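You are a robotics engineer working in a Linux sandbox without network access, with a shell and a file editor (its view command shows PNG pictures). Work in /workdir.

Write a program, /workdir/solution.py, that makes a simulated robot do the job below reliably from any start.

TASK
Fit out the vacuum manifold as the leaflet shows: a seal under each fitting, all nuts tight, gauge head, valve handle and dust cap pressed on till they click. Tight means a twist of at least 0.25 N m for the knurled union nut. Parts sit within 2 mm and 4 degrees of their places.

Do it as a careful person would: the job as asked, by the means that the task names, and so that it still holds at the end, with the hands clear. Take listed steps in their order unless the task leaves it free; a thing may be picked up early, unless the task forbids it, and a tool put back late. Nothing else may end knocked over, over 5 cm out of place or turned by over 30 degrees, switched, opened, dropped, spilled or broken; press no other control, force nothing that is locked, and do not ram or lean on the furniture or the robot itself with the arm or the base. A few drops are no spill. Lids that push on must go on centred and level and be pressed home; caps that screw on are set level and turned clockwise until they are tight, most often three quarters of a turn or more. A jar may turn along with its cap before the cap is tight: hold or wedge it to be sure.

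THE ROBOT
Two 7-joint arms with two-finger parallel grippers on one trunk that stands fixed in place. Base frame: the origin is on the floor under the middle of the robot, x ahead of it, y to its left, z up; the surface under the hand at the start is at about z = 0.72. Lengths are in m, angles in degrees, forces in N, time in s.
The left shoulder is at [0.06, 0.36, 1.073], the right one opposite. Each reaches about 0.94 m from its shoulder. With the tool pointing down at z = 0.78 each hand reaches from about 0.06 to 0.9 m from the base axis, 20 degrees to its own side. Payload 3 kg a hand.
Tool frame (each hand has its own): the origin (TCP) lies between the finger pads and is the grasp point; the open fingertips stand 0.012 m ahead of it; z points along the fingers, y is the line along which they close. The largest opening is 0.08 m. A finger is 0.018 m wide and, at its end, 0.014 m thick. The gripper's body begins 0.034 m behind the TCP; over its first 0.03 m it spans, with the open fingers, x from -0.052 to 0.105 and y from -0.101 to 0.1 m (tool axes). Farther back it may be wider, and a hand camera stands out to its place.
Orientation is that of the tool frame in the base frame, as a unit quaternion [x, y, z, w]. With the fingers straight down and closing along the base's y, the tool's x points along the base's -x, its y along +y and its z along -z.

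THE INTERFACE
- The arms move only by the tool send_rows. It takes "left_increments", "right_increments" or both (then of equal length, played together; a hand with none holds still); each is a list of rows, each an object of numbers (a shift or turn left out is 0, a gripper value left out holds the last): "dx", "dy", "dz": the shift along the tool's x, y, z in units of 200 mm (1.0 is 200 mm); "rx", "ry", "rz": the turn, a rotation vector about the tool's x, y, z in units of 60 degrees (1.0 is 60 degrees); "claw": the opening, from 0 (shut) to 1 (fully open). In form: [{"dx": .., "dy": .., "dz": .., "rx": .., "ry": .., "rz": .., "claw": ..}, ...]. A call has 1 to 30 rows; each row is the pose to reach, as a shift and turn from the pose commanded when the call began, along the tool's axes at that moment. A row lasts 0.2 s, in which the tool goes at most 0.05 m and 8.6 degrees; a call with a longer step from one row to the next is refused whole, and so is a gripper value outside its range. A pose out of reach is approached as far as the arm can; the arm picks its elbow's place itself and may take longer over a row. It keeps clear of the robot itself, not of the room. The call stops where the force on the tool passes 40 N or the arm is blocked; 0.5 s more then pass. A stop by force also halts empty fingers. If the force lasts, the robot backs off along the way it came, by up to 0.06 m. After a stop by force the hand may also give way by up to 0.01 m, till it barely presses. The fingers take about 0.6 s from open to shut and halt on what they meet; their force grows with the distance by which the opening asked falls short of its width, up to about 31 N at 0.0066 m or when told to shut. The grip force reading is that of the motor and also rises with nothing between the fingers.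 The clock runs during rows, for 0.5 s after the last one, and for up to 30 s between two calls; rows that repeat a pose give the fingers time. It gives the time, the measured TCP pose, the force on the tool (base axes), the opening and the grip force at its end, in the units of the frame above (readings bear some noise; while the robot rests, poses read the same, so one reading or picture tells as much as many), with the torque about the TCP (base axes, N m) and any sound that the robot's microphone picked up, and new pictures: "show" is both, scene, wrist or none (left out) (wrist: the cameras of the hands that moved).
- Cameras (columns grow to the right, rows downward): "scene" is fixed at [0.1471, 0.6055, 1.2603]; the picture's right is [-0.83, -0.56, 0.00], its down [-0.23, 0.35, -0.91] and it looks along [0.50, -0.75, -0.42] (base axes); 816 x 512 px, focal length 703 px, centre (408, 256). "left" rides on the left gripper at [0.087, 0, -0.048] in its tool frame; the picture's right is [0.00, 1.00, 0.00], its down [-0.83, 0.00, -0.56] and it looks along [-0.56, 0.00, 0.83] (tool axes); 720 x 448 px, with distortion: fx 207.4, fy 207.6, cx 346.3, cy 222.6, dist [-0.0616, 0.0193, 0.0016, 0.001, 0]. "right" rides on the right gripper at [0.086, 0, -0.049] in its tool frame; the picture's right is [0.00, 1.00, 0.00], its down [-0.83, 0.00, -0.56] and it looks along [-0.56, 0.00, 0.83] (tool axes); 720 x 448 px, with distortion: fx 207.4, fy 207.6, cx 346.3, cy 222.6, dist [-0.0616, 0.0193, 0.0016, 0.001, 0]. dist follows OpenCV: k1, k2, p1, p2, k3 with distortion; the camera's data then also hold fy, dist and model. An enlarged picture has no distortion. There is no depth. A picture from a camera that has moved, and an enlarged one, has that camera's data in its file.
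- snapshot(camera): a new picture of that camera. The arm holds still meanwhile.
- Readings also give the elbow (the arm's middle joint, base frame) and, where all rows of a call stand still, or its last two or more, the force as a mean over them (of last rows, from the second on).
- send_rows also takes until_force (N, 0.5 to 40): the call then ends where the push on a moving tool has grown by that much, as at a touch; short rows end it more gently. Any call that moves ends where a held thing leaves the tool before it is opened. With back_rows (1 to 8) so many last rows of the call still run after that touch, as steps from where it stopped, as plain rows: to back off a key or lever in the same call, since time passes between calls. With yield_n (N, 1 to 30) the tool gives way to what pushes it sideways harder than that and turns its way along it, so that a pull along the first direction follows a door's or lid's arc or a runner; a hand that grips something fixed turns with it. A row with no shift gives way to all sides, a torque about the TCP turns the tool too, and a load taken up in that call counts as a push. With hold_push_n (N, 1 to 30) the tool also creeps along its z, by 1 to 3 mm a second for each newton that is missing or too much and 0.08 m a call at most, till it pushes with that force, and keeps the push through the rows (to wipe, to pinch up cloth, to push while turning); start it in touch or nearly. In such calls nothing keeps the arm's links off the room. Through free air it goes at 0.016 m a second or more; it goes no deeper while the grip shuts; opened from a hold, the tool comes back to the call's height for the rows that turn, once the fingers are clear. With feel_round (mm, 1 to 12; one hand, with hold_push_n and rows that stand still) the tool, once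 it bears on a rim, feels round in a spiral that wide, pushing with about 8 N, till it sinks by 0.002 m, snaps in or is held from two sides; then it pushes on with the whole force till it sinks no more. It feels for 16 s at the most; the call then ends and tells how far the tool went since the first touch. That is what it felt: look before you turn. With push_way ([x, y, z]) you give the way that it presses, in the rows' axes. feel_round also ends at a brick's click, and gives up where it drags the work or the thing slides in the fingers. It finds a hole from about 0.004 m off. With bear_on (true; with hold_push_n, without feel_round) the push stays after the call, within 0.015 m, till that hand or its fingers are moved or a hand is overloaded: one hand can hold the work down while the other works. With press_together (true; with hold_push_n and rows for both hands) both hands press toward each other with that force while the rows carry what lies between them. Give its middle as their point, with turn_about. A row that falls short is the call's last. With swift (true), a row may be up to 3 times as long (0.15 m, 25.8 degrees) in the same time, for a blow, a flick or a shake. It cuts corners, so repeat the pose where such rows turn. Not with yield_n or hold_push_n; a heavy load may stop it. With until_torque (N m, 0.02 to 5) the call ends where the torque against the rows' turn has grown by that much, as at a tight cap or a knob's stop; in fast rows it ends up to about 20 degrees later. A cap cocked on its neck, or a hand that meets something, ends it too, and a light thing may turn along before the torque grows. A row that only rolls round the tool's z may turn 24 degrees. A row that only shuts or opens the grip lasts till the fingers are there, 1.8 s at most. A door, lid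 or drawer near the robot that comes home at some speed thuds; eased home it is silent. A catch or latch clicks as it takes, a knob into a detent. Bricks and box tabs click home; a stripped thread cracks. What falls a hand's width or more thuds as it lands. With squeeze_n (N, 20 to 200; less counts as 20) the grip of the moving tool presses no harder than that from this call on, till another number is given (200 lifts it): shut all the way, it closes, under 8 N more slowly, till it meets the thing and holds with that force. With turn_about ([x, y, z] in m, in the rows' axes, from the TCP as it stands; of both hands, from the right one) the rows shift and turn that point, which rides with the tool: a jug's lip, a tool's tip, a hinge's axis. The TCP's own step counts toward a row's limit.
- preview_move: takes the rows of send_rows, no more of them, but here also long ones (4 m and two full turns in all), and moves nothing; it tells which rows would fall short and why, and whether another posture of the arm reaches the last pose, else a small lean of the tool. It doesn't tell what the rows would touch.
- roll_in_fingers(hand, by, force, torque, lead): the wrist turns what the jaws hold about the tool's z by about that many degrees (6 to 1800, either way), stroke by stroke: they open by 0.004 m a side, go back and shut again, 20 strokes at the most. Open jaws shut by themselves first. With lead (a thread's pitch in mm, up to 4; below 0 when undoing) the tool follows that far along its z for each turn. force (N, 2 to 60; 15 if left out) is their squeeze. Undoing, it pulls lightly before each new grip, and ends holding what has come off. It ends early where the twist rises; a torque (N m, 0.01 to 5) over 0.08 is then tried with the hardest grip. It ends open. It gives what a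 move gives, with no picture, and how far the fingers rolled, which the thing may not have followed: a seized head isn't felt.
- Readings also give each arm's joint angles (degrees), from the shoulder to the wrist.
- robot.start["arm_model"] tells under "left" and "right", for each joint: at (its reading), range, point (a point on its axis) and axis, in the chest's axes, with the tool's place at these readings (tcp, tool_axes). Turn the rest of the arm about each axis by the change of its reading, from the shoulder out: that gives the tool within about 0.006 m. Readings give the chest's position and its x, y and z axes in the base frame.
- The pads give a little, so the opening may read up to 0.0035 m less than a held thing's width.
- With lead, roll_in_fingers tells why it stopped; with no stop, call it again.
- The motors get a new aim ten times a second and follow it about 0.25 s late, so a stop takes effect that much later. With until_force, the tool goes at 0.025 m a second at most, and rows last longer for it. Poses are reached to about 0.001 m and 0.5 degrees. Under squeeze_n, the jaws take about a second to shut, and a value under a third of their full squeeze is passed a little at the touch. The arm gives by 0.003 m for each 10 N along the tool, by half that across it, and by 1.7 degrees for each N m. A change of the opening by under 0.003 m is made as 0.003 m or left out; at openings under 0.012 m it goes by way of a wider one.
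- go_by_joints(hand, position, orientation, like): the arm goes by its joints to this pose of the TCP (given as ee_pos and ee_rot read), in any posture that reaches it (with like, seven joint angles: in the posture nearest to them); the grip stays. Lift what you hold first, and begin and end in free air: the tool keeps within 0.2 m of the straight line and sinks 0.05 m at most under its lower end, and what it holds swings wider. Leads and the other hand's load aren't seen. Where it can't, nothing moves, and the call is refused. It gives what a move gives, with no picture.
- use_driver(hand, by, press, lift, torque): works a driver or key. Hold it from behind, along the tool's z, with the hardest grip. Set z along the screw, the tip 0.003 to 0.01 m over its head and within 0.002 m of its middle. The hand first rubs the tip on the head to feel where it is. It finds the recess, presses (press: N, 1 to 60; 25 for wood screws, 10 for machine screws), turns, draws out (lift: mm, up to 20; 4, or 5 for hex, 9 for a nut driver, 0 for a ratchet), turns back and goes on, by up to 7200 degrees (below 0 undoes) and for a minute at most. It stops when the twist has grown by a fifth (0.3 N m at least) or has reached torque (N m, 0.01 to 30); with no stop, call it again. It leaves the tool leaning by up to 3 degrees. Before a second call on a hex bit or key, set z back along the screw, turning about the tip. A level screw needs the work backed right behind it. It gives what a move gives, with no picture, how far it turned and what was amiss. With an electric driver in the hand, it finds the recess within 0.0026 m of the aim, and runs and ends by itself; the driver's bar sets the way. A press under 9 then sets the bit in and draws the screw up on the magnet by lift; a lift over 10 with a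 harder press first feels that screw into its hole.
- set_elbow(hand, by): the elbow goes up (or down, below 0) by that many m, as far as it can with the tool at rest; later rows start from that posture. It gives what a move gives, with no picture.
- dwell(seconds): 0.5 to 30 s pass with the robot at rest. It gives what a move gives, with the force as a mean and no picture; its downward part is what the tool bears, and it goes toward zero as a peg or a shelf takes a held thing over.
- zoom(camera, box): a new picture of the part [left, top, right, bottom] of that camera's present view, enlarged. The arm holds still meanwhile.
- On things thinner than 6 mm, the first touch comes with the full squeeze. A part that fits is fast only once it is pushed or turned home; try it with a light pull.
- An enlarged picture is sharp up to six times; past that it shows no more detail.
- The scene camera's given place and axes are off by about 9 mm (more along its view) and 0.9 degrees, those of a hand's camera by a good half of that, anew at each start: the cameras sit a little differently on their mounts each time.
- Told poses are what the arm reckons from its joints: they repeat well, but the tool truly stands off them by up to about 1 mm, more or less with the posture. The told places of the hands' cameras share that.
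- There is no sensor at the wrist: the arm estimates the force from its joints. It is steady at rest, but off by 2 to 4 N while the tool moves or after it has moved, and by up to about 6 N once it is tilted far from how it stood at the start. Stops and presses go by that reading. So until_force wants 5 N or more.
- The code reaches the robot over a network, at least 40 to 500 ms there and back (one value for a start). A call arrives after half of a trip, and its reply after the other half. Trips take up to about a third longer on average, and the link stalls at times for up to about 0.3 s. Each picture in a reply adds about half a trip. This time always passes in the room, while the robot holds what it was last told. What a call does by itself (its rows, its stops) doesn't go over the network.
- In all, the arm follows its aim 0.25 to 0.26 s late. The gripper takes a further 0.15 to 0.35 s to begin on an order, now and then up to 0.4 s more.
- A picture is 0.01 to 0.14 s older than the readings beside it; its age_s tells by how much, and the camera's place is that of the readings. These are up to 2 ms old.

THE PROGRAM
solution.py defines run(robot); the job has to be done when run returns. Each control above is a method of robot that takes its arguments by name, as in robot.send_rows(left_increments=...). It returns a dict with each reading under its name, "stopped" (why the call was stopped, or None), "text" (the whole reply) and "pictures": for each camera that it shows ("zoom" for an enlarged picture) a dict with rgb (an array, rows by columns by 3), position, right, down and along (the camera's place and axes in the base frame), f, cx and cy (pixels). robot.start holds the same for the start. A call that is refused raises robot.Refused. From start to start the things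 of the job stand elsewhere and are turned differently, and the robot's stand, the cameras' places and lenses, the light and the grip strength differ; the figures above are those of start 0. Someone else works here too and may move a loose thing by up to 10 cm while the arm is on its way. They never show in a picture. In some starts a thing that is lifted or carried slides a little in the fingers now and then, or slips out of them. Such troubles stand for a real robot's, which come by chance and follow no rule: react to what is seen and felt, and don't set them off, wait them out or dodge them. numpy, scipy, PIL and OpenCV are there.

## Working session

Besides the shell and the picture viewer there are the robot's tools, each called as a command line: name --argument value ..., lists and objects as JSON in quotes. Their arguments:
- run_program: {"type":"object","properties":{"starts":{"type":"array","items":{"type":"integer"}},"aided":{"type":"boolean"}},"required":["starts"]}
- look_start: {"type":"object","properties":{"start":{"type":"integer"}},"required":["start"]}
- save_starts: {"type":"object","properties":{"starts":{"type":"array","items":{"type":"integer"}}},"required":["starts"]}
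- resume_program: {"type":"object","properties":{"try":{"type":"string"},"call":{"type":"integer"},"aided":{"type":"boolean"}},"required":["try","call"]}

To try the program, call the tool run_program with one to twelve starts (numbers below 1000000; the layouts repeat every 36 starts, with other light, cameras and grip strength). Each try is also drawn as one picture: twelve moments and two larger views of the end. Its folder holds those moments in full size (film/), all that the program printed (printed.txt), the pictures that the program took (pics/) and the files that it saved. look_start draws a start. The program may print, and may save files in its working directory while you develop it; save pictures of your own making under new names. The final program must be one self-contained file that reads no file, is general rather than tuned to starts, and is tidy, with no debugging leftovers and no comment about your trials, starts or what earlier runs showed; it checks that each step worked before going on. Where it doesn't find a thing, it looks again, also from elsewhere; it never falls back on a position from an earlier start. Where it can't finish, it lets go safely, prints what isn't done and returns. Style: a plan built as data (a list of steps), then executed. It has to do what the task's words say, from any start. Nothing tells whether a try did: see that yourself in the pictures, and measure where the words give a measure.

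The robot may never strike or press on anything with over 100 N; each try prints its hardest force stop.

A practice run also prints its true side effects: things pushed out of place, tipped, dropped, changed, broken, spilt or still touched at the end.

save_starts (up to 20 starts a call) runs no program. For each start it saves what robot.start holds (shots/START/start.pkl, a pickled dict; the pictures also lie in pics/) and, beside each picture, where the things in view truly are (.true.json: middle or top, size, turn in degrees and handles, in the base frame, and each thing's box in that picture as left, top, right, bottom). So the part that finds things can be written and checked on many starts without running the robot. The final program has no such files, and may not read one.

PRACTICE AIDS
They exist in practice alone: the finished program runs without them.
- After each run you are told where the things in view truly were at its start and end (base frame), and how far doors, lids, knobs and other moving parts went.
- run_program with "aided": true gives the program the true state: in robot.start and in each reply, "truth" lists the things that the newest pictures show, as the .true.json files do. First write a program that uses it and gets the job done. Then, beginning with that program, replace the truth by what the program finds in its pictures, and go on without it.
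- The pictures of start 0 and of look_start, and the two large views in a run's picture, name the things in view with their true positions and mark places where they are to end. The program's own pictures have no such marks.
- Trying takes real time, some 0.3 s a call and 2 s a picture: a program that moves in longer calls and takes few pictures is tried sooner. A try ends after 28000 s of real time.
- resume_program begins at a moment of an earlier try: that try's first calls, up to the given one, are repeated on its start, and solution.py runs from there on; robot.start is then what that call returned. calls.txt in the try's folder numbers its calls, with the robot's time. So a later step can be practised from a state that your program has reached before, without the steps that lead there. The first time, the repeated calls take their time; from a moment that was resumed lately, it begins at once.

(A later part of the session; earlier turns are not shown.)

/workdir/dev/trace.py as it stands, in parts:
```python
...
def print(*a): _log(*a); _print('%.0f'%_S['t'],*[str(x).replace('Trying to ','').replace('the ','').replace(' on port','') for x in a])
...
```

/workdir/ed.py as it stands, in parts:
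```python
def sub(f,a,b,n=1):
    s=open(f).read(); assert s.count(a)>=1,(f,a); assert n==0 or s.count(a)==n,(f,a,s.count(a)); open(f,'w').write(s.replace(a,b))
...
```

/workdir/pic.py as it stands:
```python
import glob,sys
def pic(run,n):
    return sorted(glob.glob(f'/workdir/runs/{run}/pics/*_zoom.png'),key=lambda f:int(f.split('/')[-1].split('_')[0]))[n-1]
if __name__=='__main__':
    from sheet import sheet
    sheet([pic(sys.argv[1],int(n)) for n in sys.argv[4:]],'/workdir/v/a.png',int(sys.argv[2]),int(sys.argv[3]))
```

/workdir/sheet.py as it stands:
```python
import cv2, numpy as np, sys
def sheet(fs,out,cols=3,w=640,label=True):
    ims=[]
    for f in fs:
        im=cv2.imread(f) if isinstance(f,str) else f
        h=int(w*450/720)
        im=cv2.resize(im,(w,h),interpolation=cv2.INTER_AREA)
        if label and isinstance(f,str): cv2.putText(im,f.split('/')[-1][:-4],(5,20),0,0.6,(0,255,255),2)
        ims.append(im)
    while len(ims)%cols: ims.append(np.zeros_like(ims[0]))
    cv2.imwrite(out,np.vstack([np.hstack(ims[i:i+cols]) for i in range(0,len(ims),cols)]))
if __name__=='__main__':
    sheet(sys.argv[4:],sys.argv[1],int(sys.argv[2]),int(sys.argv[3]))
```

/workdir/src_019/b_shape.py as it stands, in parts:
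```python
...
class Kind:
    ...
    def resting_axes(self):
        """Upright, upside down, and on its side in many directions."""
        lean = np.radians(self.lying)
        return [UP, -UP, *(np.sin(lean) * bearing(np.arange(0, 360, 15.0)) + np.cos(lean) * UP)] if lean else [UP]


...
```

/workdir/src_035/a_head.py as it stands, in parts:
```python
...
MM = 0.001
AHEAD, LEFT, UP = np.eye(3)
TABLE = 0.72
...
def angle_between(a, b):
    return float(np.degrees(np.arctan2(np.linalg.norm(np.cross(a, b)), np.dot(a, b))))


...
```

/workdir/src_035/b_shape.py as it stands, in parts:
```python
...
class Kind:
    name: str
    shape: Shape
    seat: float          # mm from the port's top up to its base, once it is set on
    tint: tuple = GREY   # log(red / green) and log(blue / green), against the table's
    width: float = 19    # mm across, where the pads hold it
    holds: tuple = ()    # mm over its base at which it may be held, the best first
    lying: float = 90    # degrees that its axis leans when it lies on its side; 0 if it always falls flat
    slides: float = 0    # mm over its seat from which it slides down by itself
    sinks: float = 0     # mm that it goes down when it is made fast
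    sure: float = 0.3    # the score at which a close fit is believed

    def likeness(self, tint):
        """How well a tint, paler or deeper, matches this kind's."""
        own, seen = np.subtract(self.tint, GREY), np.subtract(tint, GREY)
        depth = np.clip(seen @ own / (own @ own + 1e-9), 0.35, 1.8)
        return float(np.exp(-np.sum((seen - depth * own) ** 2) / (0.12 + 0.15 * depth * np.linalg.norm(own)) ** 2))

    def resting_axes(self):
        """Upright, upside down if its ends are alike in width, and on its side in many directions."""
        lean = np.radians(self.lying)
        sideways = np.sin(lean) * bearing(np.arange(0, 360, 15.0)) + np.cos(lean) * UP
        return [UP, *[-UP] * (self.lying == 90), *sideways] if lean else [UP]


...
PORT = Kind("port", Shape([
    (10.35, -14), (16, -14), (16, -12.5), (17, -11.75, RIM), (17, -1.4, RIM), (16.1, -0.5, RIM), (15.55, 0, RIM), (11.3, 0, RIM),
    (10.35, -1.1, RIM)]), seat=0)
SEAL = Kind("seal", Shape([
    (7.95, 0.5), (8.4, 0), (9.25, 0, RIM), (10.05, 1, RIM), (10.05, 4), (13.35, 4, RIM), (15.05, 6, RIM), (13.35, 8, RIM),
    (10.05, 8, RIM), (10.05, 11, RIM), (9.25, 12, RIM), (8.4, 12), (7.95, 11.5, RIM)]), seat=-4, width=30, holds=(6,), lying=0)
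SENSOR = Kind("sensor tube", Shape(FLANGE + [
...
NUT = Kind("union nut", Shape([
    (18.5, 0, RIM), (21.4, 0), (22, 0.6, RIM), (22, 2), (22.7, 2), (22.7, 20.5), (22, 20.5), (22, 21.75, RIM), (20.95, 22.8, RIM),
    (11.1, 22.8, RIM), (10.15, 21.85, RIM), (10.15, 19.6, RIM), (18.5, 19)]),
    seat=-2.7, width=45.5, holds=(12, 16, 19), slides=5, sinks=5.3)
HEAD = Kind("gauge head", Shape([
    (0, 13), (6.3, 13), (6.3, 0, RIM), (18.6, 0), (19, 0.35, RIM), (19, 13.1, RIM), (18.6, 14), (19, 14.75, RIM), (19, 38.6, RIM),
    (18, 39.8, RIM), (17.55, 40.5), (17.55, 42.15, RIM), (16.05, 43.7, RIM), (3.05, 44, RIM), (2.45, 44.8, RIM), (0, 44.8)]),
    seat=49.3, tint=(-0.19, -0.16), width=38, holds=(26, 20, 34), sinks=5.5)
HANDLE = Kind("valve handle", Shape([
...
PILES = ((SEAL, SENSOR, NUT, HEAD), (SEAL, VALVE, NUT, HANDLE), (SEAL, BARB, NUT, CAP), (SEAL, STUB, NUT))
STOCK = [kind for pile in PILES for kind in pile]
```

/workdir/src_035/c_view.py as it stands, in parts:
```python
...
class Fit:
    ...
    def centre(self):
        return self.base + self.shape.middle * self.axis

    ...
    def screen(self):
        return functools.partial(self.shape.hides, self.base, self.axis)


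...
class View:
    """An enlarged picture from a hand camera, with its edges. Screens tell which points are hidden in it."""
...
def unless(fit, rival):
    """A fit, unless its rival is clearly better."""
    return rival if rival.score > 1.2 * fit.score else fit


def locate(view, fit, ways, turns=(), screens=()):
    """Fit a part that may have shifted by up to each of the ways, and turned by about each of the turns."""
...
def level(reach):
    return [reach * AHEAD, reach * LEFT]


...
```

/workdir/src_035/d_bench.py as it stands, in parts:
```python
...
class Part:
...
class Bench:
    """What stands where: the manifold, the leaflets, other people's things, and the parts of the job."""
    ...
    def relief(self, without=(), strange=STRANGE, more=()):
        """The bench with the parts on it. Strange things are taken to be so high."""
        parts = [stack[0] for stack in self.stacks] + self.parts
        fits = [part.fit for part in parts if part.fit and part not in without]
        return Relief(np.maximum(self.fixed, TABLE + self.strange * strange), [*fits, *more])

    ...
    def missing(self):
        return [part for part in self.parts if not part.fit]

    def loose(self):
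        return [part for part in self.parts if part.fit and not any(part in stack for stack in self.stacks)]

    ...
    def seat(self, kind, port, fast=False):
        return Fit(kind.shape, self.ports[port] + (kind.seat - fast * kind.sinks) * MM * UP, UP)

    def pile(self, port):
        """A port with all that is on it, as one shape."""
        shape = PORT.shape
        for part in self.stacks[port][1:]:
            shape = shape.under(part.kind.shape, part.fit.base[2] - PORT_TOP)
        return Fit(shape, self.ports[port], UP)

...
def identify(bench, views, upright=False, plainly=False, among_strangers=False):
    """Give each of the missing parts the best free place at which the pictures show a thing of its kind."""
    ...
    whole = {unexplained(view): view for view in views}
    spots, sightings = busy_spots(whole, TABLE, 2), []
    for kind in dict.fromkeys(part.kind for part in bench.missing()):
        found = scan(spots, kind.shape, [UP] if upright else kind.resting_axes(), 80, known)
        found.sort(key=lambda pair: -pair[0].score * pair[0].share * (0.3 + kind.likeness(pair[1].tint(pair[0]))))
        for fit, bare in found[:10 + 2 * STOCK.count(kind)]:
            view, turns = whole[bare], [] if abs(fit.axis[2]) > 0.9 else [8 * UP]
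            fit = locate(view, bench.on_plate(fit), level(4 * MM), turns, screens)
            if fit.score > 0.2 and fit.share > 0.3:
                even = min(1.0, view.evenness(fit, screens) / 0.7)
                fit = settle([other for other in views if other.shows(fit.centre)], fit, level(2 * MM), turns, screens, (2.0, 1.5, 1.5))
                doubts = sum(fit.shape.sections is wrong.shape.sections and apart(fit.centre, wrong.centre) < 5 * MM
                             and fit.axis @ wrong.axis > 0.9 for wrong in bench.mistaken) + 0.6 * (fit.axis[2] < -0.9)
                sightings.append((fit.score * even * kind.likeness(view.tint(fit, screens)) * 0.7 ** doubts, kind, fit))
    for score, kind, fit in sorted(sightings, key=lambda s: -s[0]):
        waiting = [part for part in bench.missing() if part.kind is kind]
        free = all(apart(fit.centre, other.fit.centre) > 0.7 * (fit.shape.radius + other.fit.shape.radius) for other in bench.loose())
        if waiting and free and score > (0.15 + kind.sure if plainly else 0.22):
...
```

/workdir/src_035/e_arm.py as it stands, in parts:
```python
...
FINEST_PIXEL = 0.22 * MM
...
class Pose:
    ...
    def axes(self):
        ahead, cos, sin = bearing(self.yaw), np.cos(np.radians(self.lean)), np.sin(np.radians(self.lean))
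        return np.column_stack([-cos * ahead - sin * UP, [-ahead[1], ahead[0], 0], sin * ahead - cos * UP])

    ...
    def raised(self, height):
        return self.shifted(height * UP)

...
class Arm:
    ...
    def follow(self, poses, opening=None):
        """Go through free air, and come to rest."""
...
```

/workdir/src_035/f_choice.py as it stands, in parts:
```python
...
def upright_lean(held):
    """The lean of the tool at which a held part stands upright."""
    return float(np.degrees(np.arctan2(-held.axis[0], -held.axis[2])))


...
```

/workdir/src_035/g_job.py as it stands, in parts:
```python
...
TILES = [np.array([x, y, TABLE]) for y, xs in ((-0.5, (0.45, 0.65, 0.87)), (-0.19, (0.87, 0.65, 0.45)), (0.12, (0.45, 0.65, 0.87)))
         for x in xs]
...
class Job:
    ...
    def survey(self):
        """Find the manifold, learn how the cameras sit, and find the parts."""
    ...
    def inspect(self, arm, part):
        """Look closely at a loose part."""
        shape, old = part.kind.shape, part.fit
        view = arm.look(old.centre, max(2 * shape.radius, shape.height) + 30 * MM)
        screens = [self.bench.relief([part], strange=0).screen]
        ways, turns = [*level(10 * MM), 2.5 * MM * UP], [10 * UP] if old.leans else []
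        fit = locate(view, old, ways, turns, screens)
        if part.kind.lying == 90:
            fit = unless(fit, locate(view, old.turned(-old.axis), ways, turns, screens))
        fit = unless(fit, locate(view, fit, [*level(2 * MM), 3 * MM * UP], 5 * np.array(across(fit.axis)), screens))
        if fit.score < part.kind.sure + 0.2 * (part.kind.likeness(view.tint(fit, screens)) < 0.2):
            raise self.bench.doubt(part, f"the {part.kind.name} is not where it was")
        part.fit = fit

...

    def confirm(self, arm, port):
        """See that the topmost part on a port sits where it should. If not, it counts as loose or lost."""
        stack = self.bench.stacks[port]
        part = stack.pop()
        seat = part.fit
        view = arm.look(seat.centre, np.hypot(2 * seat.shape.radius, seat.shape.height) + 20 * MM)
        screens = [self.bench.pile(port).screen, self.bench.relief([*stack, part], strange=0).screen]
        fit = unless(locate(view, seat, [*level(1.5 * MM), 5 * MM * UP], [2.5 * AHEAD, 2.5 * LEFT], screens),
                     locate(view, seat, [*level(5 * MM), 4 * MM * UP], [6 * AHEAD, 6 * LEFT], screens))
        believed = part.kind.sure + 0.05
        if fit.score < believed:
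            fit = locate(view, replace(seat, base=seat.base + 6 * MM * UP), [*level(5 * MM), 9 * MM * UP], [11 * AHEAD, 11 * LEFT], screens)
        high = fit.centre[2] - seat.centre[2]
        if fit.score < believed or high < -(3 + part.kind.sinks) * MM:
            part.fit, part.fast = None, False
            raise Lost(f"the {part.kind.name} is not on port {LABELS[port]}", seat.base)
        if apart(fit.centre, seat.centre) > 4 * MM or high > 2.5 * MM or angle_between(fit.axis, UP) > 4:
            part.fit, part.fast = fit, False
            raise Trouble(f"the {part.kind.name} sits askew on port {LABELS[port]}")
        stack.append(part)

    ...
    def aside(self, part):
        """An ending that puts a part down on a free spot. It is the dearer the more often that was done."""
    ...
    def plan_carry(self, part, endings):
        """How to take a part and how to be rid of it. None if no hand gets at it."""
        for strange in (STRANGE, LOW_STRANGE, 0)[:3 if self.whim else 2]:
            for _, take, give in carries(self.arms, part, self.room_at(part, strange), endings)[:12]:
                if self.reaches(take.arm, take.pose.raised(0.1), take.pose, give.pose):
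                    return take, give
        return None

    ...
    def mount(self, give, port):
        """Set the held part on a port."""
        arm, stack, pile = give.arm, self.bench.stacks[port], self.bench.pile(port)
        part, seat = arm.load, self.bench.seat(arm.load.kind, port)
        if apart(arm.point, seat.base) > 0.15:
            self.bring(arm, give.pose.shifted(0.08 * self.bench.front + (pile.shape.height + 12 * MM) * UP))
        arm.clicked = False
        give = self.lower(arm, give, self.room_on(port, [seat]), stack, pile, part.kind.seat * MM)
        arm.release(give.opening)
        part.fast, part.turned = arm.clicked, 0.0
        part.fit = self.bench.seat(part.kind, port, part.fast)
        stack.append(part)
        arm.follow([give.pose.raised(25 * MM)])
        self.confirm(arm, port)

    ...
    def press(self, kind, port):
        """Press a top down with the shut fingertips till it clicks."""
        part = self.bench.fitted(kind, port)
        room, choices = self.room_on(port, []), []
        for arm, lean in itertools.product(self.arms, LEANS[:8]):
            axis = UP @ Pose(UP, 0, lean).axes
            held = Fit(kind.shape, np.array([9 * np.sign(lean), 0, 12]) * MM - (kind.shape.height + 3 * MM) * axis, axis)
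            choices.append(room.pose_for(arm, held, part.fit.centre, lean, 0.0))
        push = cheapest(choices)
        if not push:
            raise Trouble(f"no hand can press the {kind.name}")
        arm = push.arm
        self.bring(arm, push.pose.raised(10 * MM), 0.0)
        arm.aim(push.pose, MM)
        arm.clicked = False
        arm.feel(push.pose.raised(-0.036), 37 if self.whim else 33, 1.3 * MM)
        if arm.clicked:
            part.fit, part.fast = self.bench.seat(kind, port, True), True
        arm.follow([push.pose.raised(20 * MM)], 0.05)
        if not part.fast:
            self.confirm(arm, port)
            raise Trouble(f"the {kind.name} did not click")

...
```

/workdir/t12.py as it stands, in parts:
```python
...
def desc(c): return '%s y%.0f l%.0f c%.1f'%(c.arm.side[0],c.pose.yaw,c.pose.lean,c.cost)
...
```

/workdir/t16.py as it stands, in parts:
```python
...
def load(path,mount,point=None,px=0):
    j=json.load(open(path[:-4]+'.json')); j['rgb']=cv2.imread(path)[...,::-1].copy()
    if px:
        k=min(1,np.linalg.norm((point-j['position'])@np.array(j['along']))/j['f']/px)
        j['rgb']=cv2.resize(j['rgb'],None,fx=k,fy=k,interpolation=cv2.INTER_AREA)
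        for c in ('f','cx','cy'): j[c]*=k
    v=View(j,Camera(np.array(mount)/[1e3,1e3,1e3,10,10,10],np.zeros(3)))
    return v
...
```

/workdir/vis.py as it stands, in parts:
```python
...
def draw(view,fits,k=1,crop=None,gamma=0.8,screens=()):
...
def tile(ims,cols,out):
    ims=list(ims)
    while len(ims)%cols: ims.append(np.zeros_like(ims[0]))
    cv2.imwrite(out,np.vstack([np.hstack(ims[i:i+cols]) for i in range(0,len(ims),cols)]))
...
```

```bash
cd /workdir && cat t12.py | head -60; echo -----; sed -n 1,25p t14.py; echo -----; cat t22.py; echo ----; cat t35.py; echo ----; cat dev/topple.py; cat ed.py
```

```text
# offline planner test from truth
from vis import *
from truth import truth
import sys
class FakeRobot:
    def __init__(s,i): s.start=pickle.load(open(f'shots/{i}/start.pkl','rb'))
Arm.reaches=lambda s,*p: True
Job.park=Job.glance=Job.ready=lambda s,a: True
def make(i):
    B=pickle.load(open(f'v/bench{i}.pkl','rb')); j=Job(FakeRobot(i)); Bench.note_leaflets=lambda s,v:None
    b=j.bench=Bench(B['P'],[]); f=B['fixed'].copy()
    m=Relief(fits=[s[0].fit for s in b.stacks]).widened(2*MM).heights>TABLE+MM
    b.fixed=np.where(m,b.fixed,f)
    for n,c,t in truth(i):
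        p=next(p for p in b.missing() if p.kind is K[n]); p.fit=Fit(p.kind.shape,np.r_[c[:2],TABLE],UP)
    j.table=Delaunay([p[:2] for p in (*b.ports,*(q.fit.base for q in b.loose()))])
    return j
def desc(c): return '%s y%.0f l%.0f c%.1f'%(c.arm.side[0],c.pose.yaw,c.pose.lean,c.cost)
if __name__=='__main__':
  for i in [int(a) for a in sys.argv[1:]] or surveys():
    j=make(i); b=j.bench; out=[]; t0=time.time(); S={}
    def pick(part,take): take.arm.load=part; take.arm.held=take.held; part.fit=None; S['take']=take; take.arm.point=take.pose.point
    def note(give,tag):
        take=S['take']; part=give.arm.load
        if take.cost+give.cost>0.9: out.append(f'{part.kind.name.split()[-1]}: {desc(take)} > {tag} {desc(give)}')
    def set_down(give): note(give,'ASIDE'); give.arm.load.fit=give.rest; give.arm.load.detours+=1; give.arm.load=None
    def mount(give,port): note(give,port); p=give.arm.load; p.fit=b.seat(p.kind,port); b.stacks[port].append(p); give.arm.load=None
    def lower(arm,give,*a): note(give,'ON SEAL'); arm.pose=give.pose; arm.point=give.pose.point
    def feel(s,pose,*a): out.append('drag %s'%((pose.point-s.point)*1000).round()); s.pose=pose; s.point=pose.point
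    j.measure_load=lambda a:None
    j.pick,j.set_down,j.mount,j.lower=pick,set_down,mount,lower; Arm.feel=feel; Arm.aim=Arm.follow=lambda *a:None
    j.clear_way()
    for st in plan()[2:]:
        try:
            if st.action is Job.set_on:
                for k in range(7):
                    if not st.done(j): st.do(j)
                if not st.done(j): raise Trouble('4 moves')
            elif st.action is Job.tighten:
                seat=b.seat(NUT,st.port,True); w=sweeps(j.arms,Room(b.relief(b.stacks[st.port])),seat,PORT_TOP+b.pile(st.port).shape.height)
                if not w or w[0][1][0].lean: out.append('T%d %s l%d %d..%d'%(st.port,w[0][0].side[0],w[0][1][0].lean,w[0][1][0].yaw,w[0][1][-1].yaw) if w else 'T NONE')
                b.fitted(NUT,st.port).fit=seat
        except Trouble as e:
            out.append('FAIL '+str(e)); p=next(p for p in b.missing()+b.loose() if p.kind is st.kind); p.fit=b.seat(p.kind,st.port); b.stacks[st.port].append(p)
    print(i,'%.0fs'%(time.time()-t0),b.ports[0][:2].round(3),' | '.join(out),flush=True)
-----
from vis import *
import sys
def load(path,mount):
    j=json.load(open(path+'.json')); j['rgb']=cv2.imread(path+'.png')[...,::-1].copy()
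    return View(j,Camera(np.array(mount)/[1e3,1e3,1e3,10,10,10],np.zeros(3)))
if __name__=='__main__':
    v=load('runs/018_start0/pics/082_zoom',[3,8.2,6.9,6.3,4.2,-0.8])
    st=pickle.load(open('shots/0/start.pkl','rb'))
    class R: start=st
    a=Arm(R,'left')
    axes=v.told_axes@a.eye_axes.T; point=v.told_eye-axes@a.eye
    a.point,a.axes,a.opening=point,axes,0.0277; v.screens=[a.screen()]
    print(point, axes)
    g=Fit(SEAL.shape,point+axes@(np.array([6,0,9])*MM)-6*MM*UP,UP)
    x,y,z=axes.T
    f=locate(v,g,[4*MM*x,0.7*MM*y,4*MM*z],[2.5*y]); print(f.score,f.share,(f.centre-g.centre)@axes/MM,angle_between(f.axis,UP))
    f2=locate(v,g,[4*MM*x,3*MM*y,4*MM*z],[2.5*y,4*x]); print(f2.score,f2.share,(f2.centre-g.centre)@axes/MM,angle_between(f2.axis,UP))
    tile([draw(v,[g]),draw(v,[f]),draw(v,[f2])],2,'v/a.png')
-----
# survey benchmark on recorded pictures
from t18 import *
import os
note=Bench.note_leaflets
def survey_views(run):
    l=[x for x in open(f'runs/{run}/trace.txt') if ' survey [' in x][0]
    ms=[np.array([float(v) for v in s.split('])')[0].split(',')]) for s in l.split('array([')[1:]]
    vs=[load(pic(run,n)[:-4],ms[n>6]) for n in range(1,10)]
    tb=[np.median([v.logs(1.0)[::4,::4] for v in g],axis=(0,1,2)) for g in (vs[:6],vs[6:])]
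    for n,v in enumerate(vs): v.camera.table=tb[n>5]
    return vs
if __name__=='__main__':
  for run in sys.argv[1:]:
    vs=survey_views(run); P=pickle.load(open(f'runs/{run}/bench.pkl','rb'))['P']; t=time.time()
    b=Bench(P,vs); got=[]
    for _ in range(2): identify(b,vs,upright=True); got.append(len(b.loose()))
    T=truth(int(run.split('start')[1])%36); bad=[]
    for p in b.loose():
        e=min(apart(c,p.fit.base) for n,c,_ in T if K[n] is p.kind)
        if e>0.006: bad.append((p.kind.name,p.fit.base[:2].round(2),round(p.fit.score,2)))
    print(run,got,'BAD',bad,'%.0fs'%(time.time()-t),flush=True)
----
from t22 import *
run='034_start100'; j,ms=bench_of(run); b=j.bench; b.note_top(survey_views(run)); tb=table(run,range(1,7))
print('right edge',Relief.ORIGIN[1]+np.flatnonzero(~b.beyond[550])[0]*MM)
for p in b.parts:
    if p.kind not in (HEAD,HANDLE,CAP): p.fit=None
for port,pile in enumerate(PILES):
    for k in pile[:3]:
        if not (k is NUT and port==3):
            p=next(p for p in b.missing() if p.kind is k); p.fit=b.seat(k,port); b.stacks[port].append(p)
nut=b.missing()[0]
for n in range(81,109):
    v=load(pic(run,n)[:-4],ms[0]); v.camera.table=tb; out=[]
    if v.eye[2]<0.95: continue
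    for pl in (True,False):
        nut.fit=None; identify(b,[v],plainly=pl); out.append(nut.fit and (nut.fit.centre.round(3),nut.fit.axis.round(1),round(nut.fit.score,2)))
    print(n,out,flush=True)
----


# ======== DEV: drop parts on purpose and stand them up again
def _topple(job,kind,port):
    b=job.bench; part=next((p for p in b.loose() if p.kind is kind),None)
    rng=np.random.default_rng(int(1e4*b.ports[0][0])+port)
    if not part or not job.glance(part): return
    w=job.plan_carry(part,[lambda a,h:Choice(0,a,Pose(np.array([0.55,-0.1,0.9])),0)])
    if not w: return
    take=w[0]; arm=take.arm; p0=part.fit.base; job.pick(part,take)
    goal=b.ports[port%4]+0.14*b.front; spot=p0+(goal-p0)*rng.uniform(0,1); spot[2]=TABLE
    if b.relief().widened(0.03).at(spot)>TABLE+MM: spot=job.free_spot(spot)
    lean=rng.choice([-35,-25,20,30]) if kind not in (NUT,SEAL,HANDLE) else 0
    job.approach(arm,Pose(spot+0.1*UP,rng.uniform(-60,60),lean)); spot[:2]=arm.point[:2]
    arm.release(0.07); job.suspect=spot; arm.robot.dwell(seconds=1)
def _stand(job,kind,port):
    b=job.bench; _S['n',port]=_S.get(('n',port),0)+1
    if _S['n',port]>7 or _S.get(('nf',port),0)>1: print('GIVE UP',kind.name); _S['ok',port]=True; return
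    if job.suspect is not None or any(p.kind is kind for p in b.missing()): job.search()
    if any(p.kind is kind for p in b.missing()): _S['nf',port]=_S.get(('nf',port),0)+1; raise Trouble('not found '+kind.name)
    for part in b.loose():
        if part.kind is kind:
            if not job.glance(part): raise Trouble('gone')
            if part.fit.axis[2]<0.9:
                if not job.move(part): job.make_room(part)
                return
    print('stands',kind.name,[(round(o['tilt'])) for o in _S['truth'] if _SHORT.get(o['name']) is kind])
    _S['ok',port]=True
class _T(Step):
    def done(s,job): return s.tried if s.action is _topple else _S.get(('ok',s.port),False)
def plan():
    steps=[Step('survey',Job.survey)]
    for k,kind in enumerate((SENSOR,VALVE,BARB,STUB,HEAD,CAP,HANDLE)):
        steps+=[_T('drop '+kind.name,_topple,kind,k),_T('stand '+kind.name,_stand,kind,k)]
    return steps
def sub(f,a,b,n=1):
    s=open(f).read(); assert s.count(a)>=1,(f,a); assert n==0 or s.count(a)==n,(f,a,s.count(a)); open(f,'w').write(s.replace(a,b))
def between(f,start,end,new):
    s=open(f).read(); i=s.index(start); j=s.index(end,i+1) if end else len(s); open(f,'w').write(s[:i]+new+s[j:])
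A,B,C,D,EA,F,G=['/workdir/src/'+n+'.py' for n in 'a_head b_shape c_view d_bench e_arm f_choice g_job'.split()]
```

```bash
cd /workdir && cat vis.py | head -30; cat > t38.py <<'E'
# rebuild the survey of any run from its recorded pictures
from t18 import *
import os,glob
ST=pickle.load(open('shots/0/start.pkl','rb'))
def raw(path):
    j=json.load(open(path+'.json')); j['rgb']=cv2.imread(path+'.png')[...,::-1].copy(); return j
def zooms(run): return [f[:-4] for f in sorted(glob.glob(f'/workdir/runs/{run}/pics/*_zoom.png'),key=lambda f:int(f.split('/')[-1].split('_')[0]))]
class Rb:
    def __init__(s,run):
        s.start=dict(ST); s.start['pictures']={k:{**ST['pictures'][k]} for k in ('left','right')}
def seen(arm,path,point,opening=0.08):
    p=raw(path); axes=Rotation.from_matrix(np.array([p[k] for k in ('right','down','along')]).T).as_matrix()@arm.eye_axes.T
    arm.point,arm.axes,arm.opening=np.array(p['position'])-axes@arm.eye,axes,opening
    return View(p,arm.camera,[arm.screen()],min(1.0,np.linalg.norm(point-p['position'])/p['f']/FINEST_PIXEL))
def surveyed(run):
    c=f'/workdir/v/sv_{run}.pkl'; j=Job(Rb(run)); Z=zooms(run); n=[0]
    if os.path.exists(c):
        S=pickle.load(open(c,'rb')); b=j.bench=Bench.__new__(Bench); b.__dict__.update(S['b'])
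        b.stacks=[[Part(PORT,Fit(PORT.shape,p,UP),True)] for p in b.ports]; b.parts=[Part(k) for k in STOCK]; b.mistaken=[]
        for p,f in zip(b.parts,S['p']): p.fit=f and Fit(p.kind.shape,*f)
        for a,(m,t) in zip(j.arms,S['c']): a.camera.mount,a.camera.table=m,t
        j.table=Delaunay([p[:2] for p in (*TILES,*(q.fit.base for q in b.loose()))]); return j
    for a in j.arms:
        def look(point,span,a=a):
            n[0]+=1; return seen(a,Z[n[0]-1],point)
        a.look=look
    j.bring_over=lambda *a:None
    j.survey(); b=j.bench
    pickle.dump(dict(b={k:v for k,v in b.__dict__.items() if k not in('stacks','parts','mistaken')},p=[p.fit and (p.fit.base,p.fit.axis,p.fit.score) for p in b.parts],c=[(a.camera.mount,a.camera.table) for a in j.arms]),open(c,'wb'))
    for a in j.arms: del a.look
    del j.bring_over
    return j
def fill(b,layers,ports=range(4)):
    for port in ports:
        for k in PILES[port][:layers]:
            p=next(p for p in b.parts if p.kind is k and not any(p in s for s in b.stacks)); p.fit=b.seat(k,port,k is NUT); p.fast=k is NUT; b.stacks[port].append(p)
if __name__=='__main__':
    for run in sys.argv[1:]:
        j=surveyed(run); print(run,len(j.bench.loose()),j.bench.ports[0],[a.camera.mount.round(4) for a in j.arms])
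E
for r in 036_start117 036_start119 036_start126; do python3 t38.py $r & done; wait
```

```text
import glob,pickle,json,time
for _f in sorted(glob.glob('/workdir/src/*.py')): exec(compile(open(_f).read(),_f,'exec'))
np.set_printoptions(precision=4, suppress=True, linewidth=170)
K=dict(seal=SEAL,sensor=SENSOR,valve=VALVE,barb=BARB,stub=STUB,nut=NUT,head=HEAD,handle=HANDLE,cap=CAP)
def draw(view,fits,k=1,crop=None,gamma=0.8,screens=()):
    im=(255*(view.rgb[...,::-1]/255.)**gamma).astype(np.uint8)
    im=cv2.resize(im,None,fx=k,fy=k,interpolation=cv2.INTER_CUBIC)
    allp=[]
    for f in fits:
        p,px,n,_=view.trace(f,max(0.7*MM,3*view.pixel(f.base)),screens)
        if not len(p): continue
        g,w=view.match(px,n,1.2); allp.append(px)
        for q,ww in zip(px,w):
            cv2.circle(im,tuple(np.round(((q+0.5)*k-0.5)*8).astype(int)),8 if k>1 else 5,(0,255,0) if ww>0.2 else (255,0,255),-1,cv2.LINE_AA,3)
    if crop:
        c=((np.vstack(allp).min(0)+np.vstack(allp).max(0))/2*k)
        im=cv2.getRectSubPix(im,crop,tuple(float(x) for x in c))
    return im
def tile(ims,cols,out):
    ims=list(ims)
    while len(ims)%cols: ims.append(np.zeros_like(ims[0]))
    cv2.imwrite(out,np.vstack([np.hstack(ims[i:i+cols]) for i in range(0,len(ims),cols)]))
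def surveys():
    return {int(f.split('start')[1].split('/')[0]):f for f in sorted(glob.glob('/workdir/runs/00[68]_start*/survey.pkl'),key=lambda f:int(f.split('start')[1].split('/')[0]))}
036_start117 15 [ 0.6754 -0.0319  0.796 ] [array([-0.0004,  0.003 , -0.0027,  0.0645,  0.5304,  0.3734]), array([ 0.0054, -0.0001, -0.0024,  0.1997,  0.1201, -0.0532])]
036_start119 15 [ 0.6742 -0.1318  0.796 ] [array([-0.0018,  0.004 ,  0.0094,  0.0274,  0.2981,  0.2811]), array([-0.0006,  0.0001,  0.0039, -0.6182, -0.314 ,  0.2446])]
036_start126 15 [ 0.6744 -0.0317  0.796 ] [array([ 0.0025, -0.0012, -0.0051, -0.1804, -0.0637, -0.0367]), array([ 0.0083,  0.0008,  0.003 , -0.1661, -0.3851, -0.2694])]
```

```bash
cd /workdir && grep -n "" runs/036_start119/calls.txt | sed -n 1,3p; cat > t39.py <<'E'
from t38 import *
ims=[]
def conf(j,arm,path,kind,port):
    b=j.bench; seat=b.seat(kind,port); stack=b.stacks[port]
    view=seen(arm,path,seat.centre,(kind.width+10)*MM)
    screens=[b.pile(port).screen,b.relief(stack,strange=0).screen]
    f1=locate(view, seat, [*level(1.5 * MM), 5 * MM * UP], [2.5 * AHEAD, 2.5 * LEFT], screens)
    f2=locate(view, seat, [*level(5 * MM), 4 * MM * UP], [6 * AHEAD, 6 * LEFT], screens)
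    f0=locate(view, seat, [*level(1.5 * MM), 5 * MM * UP], [], screens)
    for f in (f0,f1,f2): print(path[-8:],arm.side,'%.2f'%f.score,((f.centre-seat.centre)/MM).round(1),'tilt %.1f'%angle_between(f.axis,UP),f.axis.round(3))
    ims.append(cv2.resize(draw(view,[unless(f1,f2)],2,None,screens=screens),(640,400)))
if __name__=='__main__':
  for run,ns in (('036_start119',(719,745,765,788)),):
    j=surveyed(run); b=j.bench
    for p in b.parts: p.fit=None
    fill(b,3)
    for n in ns:
        for arm in j.arms: conf(j,arm,f'/workdir/runs/{run}/pics/{n}_zoom',HEAD,0)
  tile(ims,2,'v/a.png')
E
python3 t39.py; python3 - <<'E'
import glob,sys
sys.path.insert(0,'/workdir')
from sheet import sheet
fs=sorted(glob.glob(f'/workdir/runs/036_start126/pics/*_zoom.png'),key=lambda f:int(f.split('/')[-1].split('_')[0]))
sheet(fs[-20:-8],'/workdir/v/b.png',4,400)
E
```

```text
1:1 5.2 s send_rows
2:2 7.1 s go_by_joints
3:3 9.3 s send_rows
719_zoom right 0.72 [ 1.8 -0.5  2.5] tilt 0.0 [0. 0. 1.]
719_zoom right 0.77 [ 1.9 -0.5  2.6] tilt 0.3 [-0.004  0.002  1.   ]
719_zoom right 0.77 [ 1.9 -0.5  2.6] tilt 0.3 [-0.004  0.002  1.   ]
719_zoom left 0.33 [-2.4 -0.3  4.1] tilt 0.0 [0. 0. 1.]
719_zoom left 0.39 [-2.6 -0.4  4.3] tilt 0.5 [-0.001  0.009  1.   ]
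719_zoom left 0.77 [-3.6 -0.5  5.8] tilt 1.1 [-0.015  0.011  1.   ]
745_zoom right 0.26 [1.5 0.4 3.6] tilt 0.0 [0. 0. 1.]
745_zoom right 0.76 [1.5 0.1 3.6] tilt 2.2 [-0.015  0.035  0.999]
745_zoom right 0.49 [1.5 0.1 3.6] tilt 1.9 [-0.013  0.031  0.999]
745_zoom left 0.20 [ 0.3 -0.4  0.5] tilt 0.0 [0. 0. 1.]
745_zoom left 0.35 [-2.8  0.1  5. ] tilt 2.5 [-0.006  0.044  0.999]
745_zoom left 0.25 [-2.5  0.1  4.4] tilt 0.1 [0.001 0.001 1.   ]
765_zoom right 0.23 [2.  0.5 3. ] tilt 0.0 [0. 0. 1.]
765_zoom right 0.76 [1.9 0.2 3.1] tilt 2.4 [-0.002  0.042  0.999]
765_zoom right 0.51 [1.9 0.2 3.1] tilt 2.2 [-0.001  0.038  0.999]
765_zoom left 0.24 [-1.7  0.5  5.4] tilt 0.0 [0. 0. 1.]
765_zoom left 0.42 [-2.9  0.3  5.3] tilt 2.9 [-0.003  0.05   0.999]
765_zoom left 0.28 [-2.5  1.2  5. ] tilt 1.1 [-0.004  0.019  1.   ]
788_zoom right 0.43 [ 1.7  0.1 -0.1] tilt 0.0 [0. 0. 1.]
788_zoom right 0.69 [ 1.9 -0.1 -0.1] tilt 0.9 [-0.011  0.012  1.   ]
788_zoom right 0.69 [ 1.9 -0.1 -0.1] tilt 0.9 [-0.011  0.012  1.   ]
788_zoom left 0.32 [-2.6 -1.8  1.7] tilt 0.0 [0. 0. 1.]
788_zoom left 0.34 [-2.1 -2.2  2.6] tilt 2.4 [-0.042  0.003  0.999]
788_zoom left 0.68 [-3.  -2.8  2.9] tilt 1.6 [-0.024  0.014  1.   ]
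```

View /workdir/v/b.png

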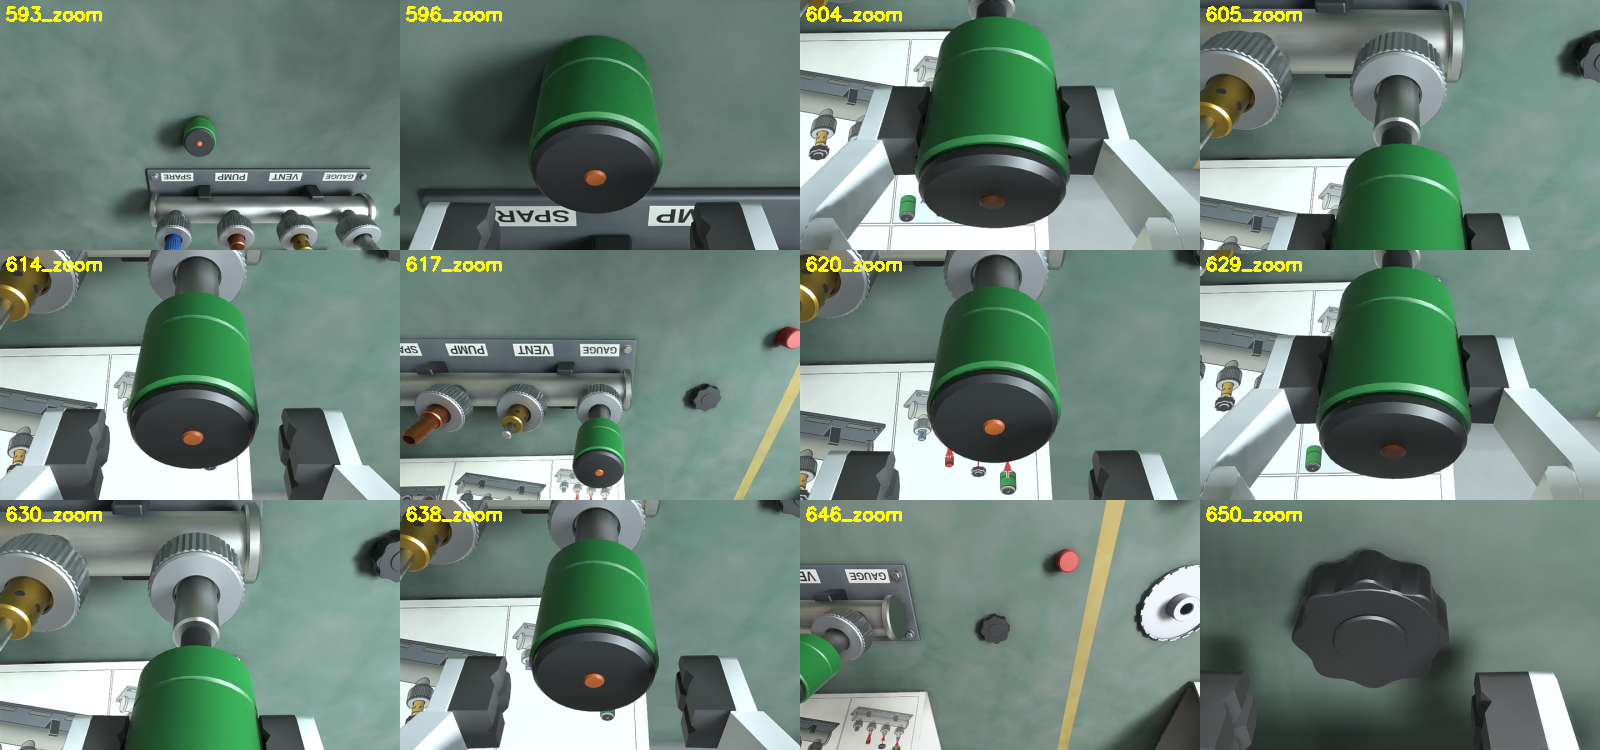

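```bash
cd /workdir && cat > e1.py <<'E'
from ed import *
sub(B,"""    lying: float = 90    # degrees that its axis leans when it lies on its side; 0 if it always falls flat
""","""    lying: float = 90    # degrees that its axis leans when it lies on its side
    flips: bool = True   # whether it can stand the wrong way up
""")
sub(B,"""    sinks: float = 0     # mm that it goes down when it is made fast
""","""    sinks: float = 0     # mm that it goes down when it is made fast
    proud: float = 0     # mm over its seat at which it may stick till it is pressed
""")
sub(B,'''        """Upright, upside down if its ends are alike in width, and on its side in many directions."""
''','''        """Upright, upside down, and on its side in many directions."""
''')
sub(B,"return [UP, *[-UP] * (self.lying == 90), *sideways] if lean else [UP]","return [UP, *[-UP] * self.flips, *sideways]")
sub(B,"holds=(6,), lying=0)","holds=(6,), flips=False)")
for a in ("100.4","103.7","101.5","103"): sub(B,f"lying={a})",f"lying={a}, flips=False)")
sub(B,"holds=(26, 20, 34), sinks=5.5)","holds=(26, 20, 34), sinks=5.5, proud=2.5)")
sub(G,"if part.kind.lying == 90:","if part.kind.flips:")
sub(G,"    def confirm(self, arm, port):","    def confirm(self, arm, port, proud=0):")
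sub(G,"high > 2.5 * MM or","high > (2.5 + proud) * MM or")
sub(G,"""        arm.follow([give.pose.raised(25 * MM)])
        self.confirm(arm, port)""","""        arm.follow([give.pose.raised(25 * MM)])
        self.confirm(arm, port, part.kind.proud)""")
sub(G,"(kind.shape.height + 3 * MM) * axis, axis)","(kind.shape.height + (3 + kind.proud) * MM) * axis, axis)")
E
python3 e1.py && awk 'length>140{print FILENAME": "FNR}' src/*.py; cat > t40.py <<'E'
from t38 import *
run='036_start117'; j=surveyed(run); b=j.bench; ims=[]
seal=min((p for p in b.parts if p.kind is SEAL),key=lambda p:-p.fit.base[1]); print(seal.fit.base)
for n,arm in ((72,j.left),(75,j.left),(99,j.left),(102,j.left),(96,j.left),(81,j.right),(88,j.right),(90,j.right),(93,j.right)):
    pa=f'runs/{run}/pics/{n:03d}_zoom'; p=raw(pa); v=seen(arm,pa,np.array(p['position'])-0.3*UP)
    for pl in (True,False):
        seal.fit=None; t=time.time(); identify(b,[v],plainly=pl)
        print(n,pl,seal.fit and (seal.fit.centre,seal.fit.axis,round(seal.fit.score,2)),'%.1fs'%(time.time()-t),flush=True)
        if seal.fit and pl:
            ims.append(draw(v,[seal.fit],3,(300,300)))
            t=time.time(); w=j.plan_carry(seal,[j.aside(seal)]); print('   ',w and (desc(w[0]),desc(w[1]),w[1].rest.axis,upright_lean(w[0].held),w[0].held.centre),'%.1fs'%(time.time()-t))
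tile(ims,4,'v/a.png')
E
python3 t40.py
```

```text
[0.7884 0.2307 0.72  ]
72 True None 2.3s
72 False (array([0.7958, 0.2934, 0.735 ]), array([ 0.0224, -0.9997,  0.    ]), 0.43) 2.2s
75 True (array([0.7974, 0.293 , 0.735 ]), array([ 0.0027, -1.    ,  0.    ]), 0.49) 2.2s
    ('l y-90 l-44 c2.1', 'l y-10 l35 c4.0', array([0., 0., 1.]), 46.00000000000001, array([0.006, 0.   , 0.009])) 0.6s
75 False (array([0.7974, 0.293 , 0.735 ]), array([ 0.0027, -1.    ,  0.    ]), 0.49) 2.3s
99 True None 2.9s
99 False (array([0.7959, 0.292 , 0.735 ]), array([-0.0747, -0.9972,  0.    ]), 0.38) 2.8s
102 True None 2.2s
102 False (array([0.7975, 0.2931, 0.735 ]), array([-0.0967, -0.9953,  0.    ]), 0.43) 2.3s
96 True None 2.2s
96 False (array([ 0.6273, -0.0186,  0.7401]), array([ 0.8578, -0.3769, -0.3495]), 0.33) 2.1s
81 True None 1.9s
81 False (array([ 0.6263, -0.1193,  0.7401]), array([ 0.7786,  0.5211, -0.3495]), 0.4) 1.7s
88 True None 1.4s
88 False None 1.3s
90 True None 2.5s
90 False (array([ 0.6322, -0.1121,  0.7403]), array([ 0.9483,  0.0511, -0.3134]), 0.33) 2.4s
93 True None 1.9s
93 False (array([ 0.6298, -0.25  ,  0.7393]), array([ 0.9229, -0.2237, -0.3134]), 0.37) 2.0s
```

View /workdir/v/a.png

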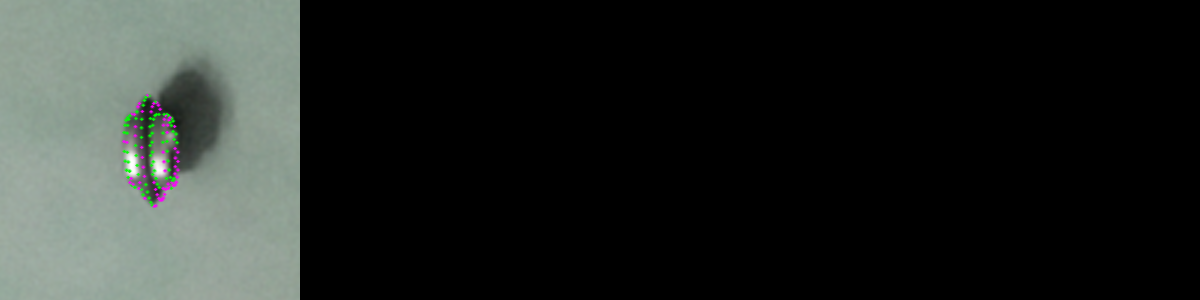

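```bash
cd /workdir && cat > e1.py <<'E'
from ed import *
sub(D,"""            if fit.score > 0.2 and fit.share > 0.3:
""","""            if fit.score > 0.2 and fit.share > 0.3 and (kind is not SEAL or fit.centre[2] < TABLE + 17 * MM):  # labels look like rims
""")
E
python3 e1.py && awk 'length>140{print FILENAME": "FNR}' src/*.py; cat > t41.py <<'E'
# phantom seal: best false sighting with and without the rim pose
from t38 import *
for run in sys.argv[1:]:
    j=surveyed(run); b=j.bench; Z=zooms(run)
    vs=[seen(j.arms[n>5],Z[n],TILES[n]) for n in range(9)]
    ghost=Part(SEAL); b.parts.append(ghost); out=[]
    for up in (True,False):
        ghost.fit=None; identify(b,vs,upright=up); out.append(ghost.fit and (ghost.fit.centre.round(3),ghost.fit.axis.round(1),round(ghost.fit.score,2)))
    print(run,len(b.missing()),out,flush=True)
E
nproc; ls -d runs/036_* runs/035_* | xargs -n1 basename | xargs -P 4 -n 3 python3 t41.py
```

```text
2
035_start104 0 [(array([ 0.684, -0.178,  0.732]), array([0., 0., 1.]), 0.25), (array([ 0.684, -0.178,  0.732]), array([0., 0., 1.]), 0.25)]
035_start100 0 [(array([ 0.631, -0.11 ,  0.732]), array([0., 0., 1.]), 0.24), (array([ 0.627, -0.197,  0.732]), array([0., 0., 1.]), 0.22)]
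035_start111 1 [None, None]
035_start108 1 [None, None]
035_start101 1 [None, None]
035_start77 1 [None, None]
035_start105 1 [(array([ 0.682, -0.166,  0.732]), array([0., 0., 1.]), 0.27), None]
035_start109 1 [(array([ 0.627, -0.196,  0.732]), array([0., 0., 1.]), 0.24), None]
035_start96 1 [None, None]
035_start103 1 [None, None]
035_start107 1 [None, None]
036_start117 0 [(array([ 0.627, -0.174,  0.732]), array([0., 0., 1.]), 0.23), (array([ 0.627, -0.174,  0.732]), array([0., 0., 1.]), 0.23)]
035_start110 0 [None, (array([0.715, 0.223, 0.735]), array([-0.4, -0.9,  0. ]), 0.27)]
036_start126 1 [None, None]
036_start120 1 [(array([ 0.631, -0.11 ,  0.732]), array([0., 0., 1.]), 0.24), None]
036_start123 1 [(array([ 0.68 , -0.125,  0.732]), array([0., 0., 1.]), 0.27), None]
036_start118 0 [(array([ 0.63 , -0.111,  0.732]), array([0., 0., 1.]), 0.26), (array([ 0.628, -0.196,  0.732]), array([0., 0., 1.]), 0.25)]
036_start119 1 [None, None]
036_start127 1 [None, None]
036_start121 0 [(array([ 0.679, -0.111,  0.732]), array([0., 0., 1.]), 0.24), (array([ 0.682, -0.178,  0.732]), array([0., 0., 1.]), 0.25)]
036_start124 1 [None, None]
036_start128 1 [(array([ 0.678, -0.1  ,  0.732]), array([0., 0., 1.]), 0.3), None]
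036_start122 0 [(array([ 0.626, -0.197,  0.732]), array([0., 0., 1.]), 0.24), (array([ 0.626, -0.197,  0.732]), array([0., 0., 1.]), 0.24)]
036_start125 1 [None, None]
```

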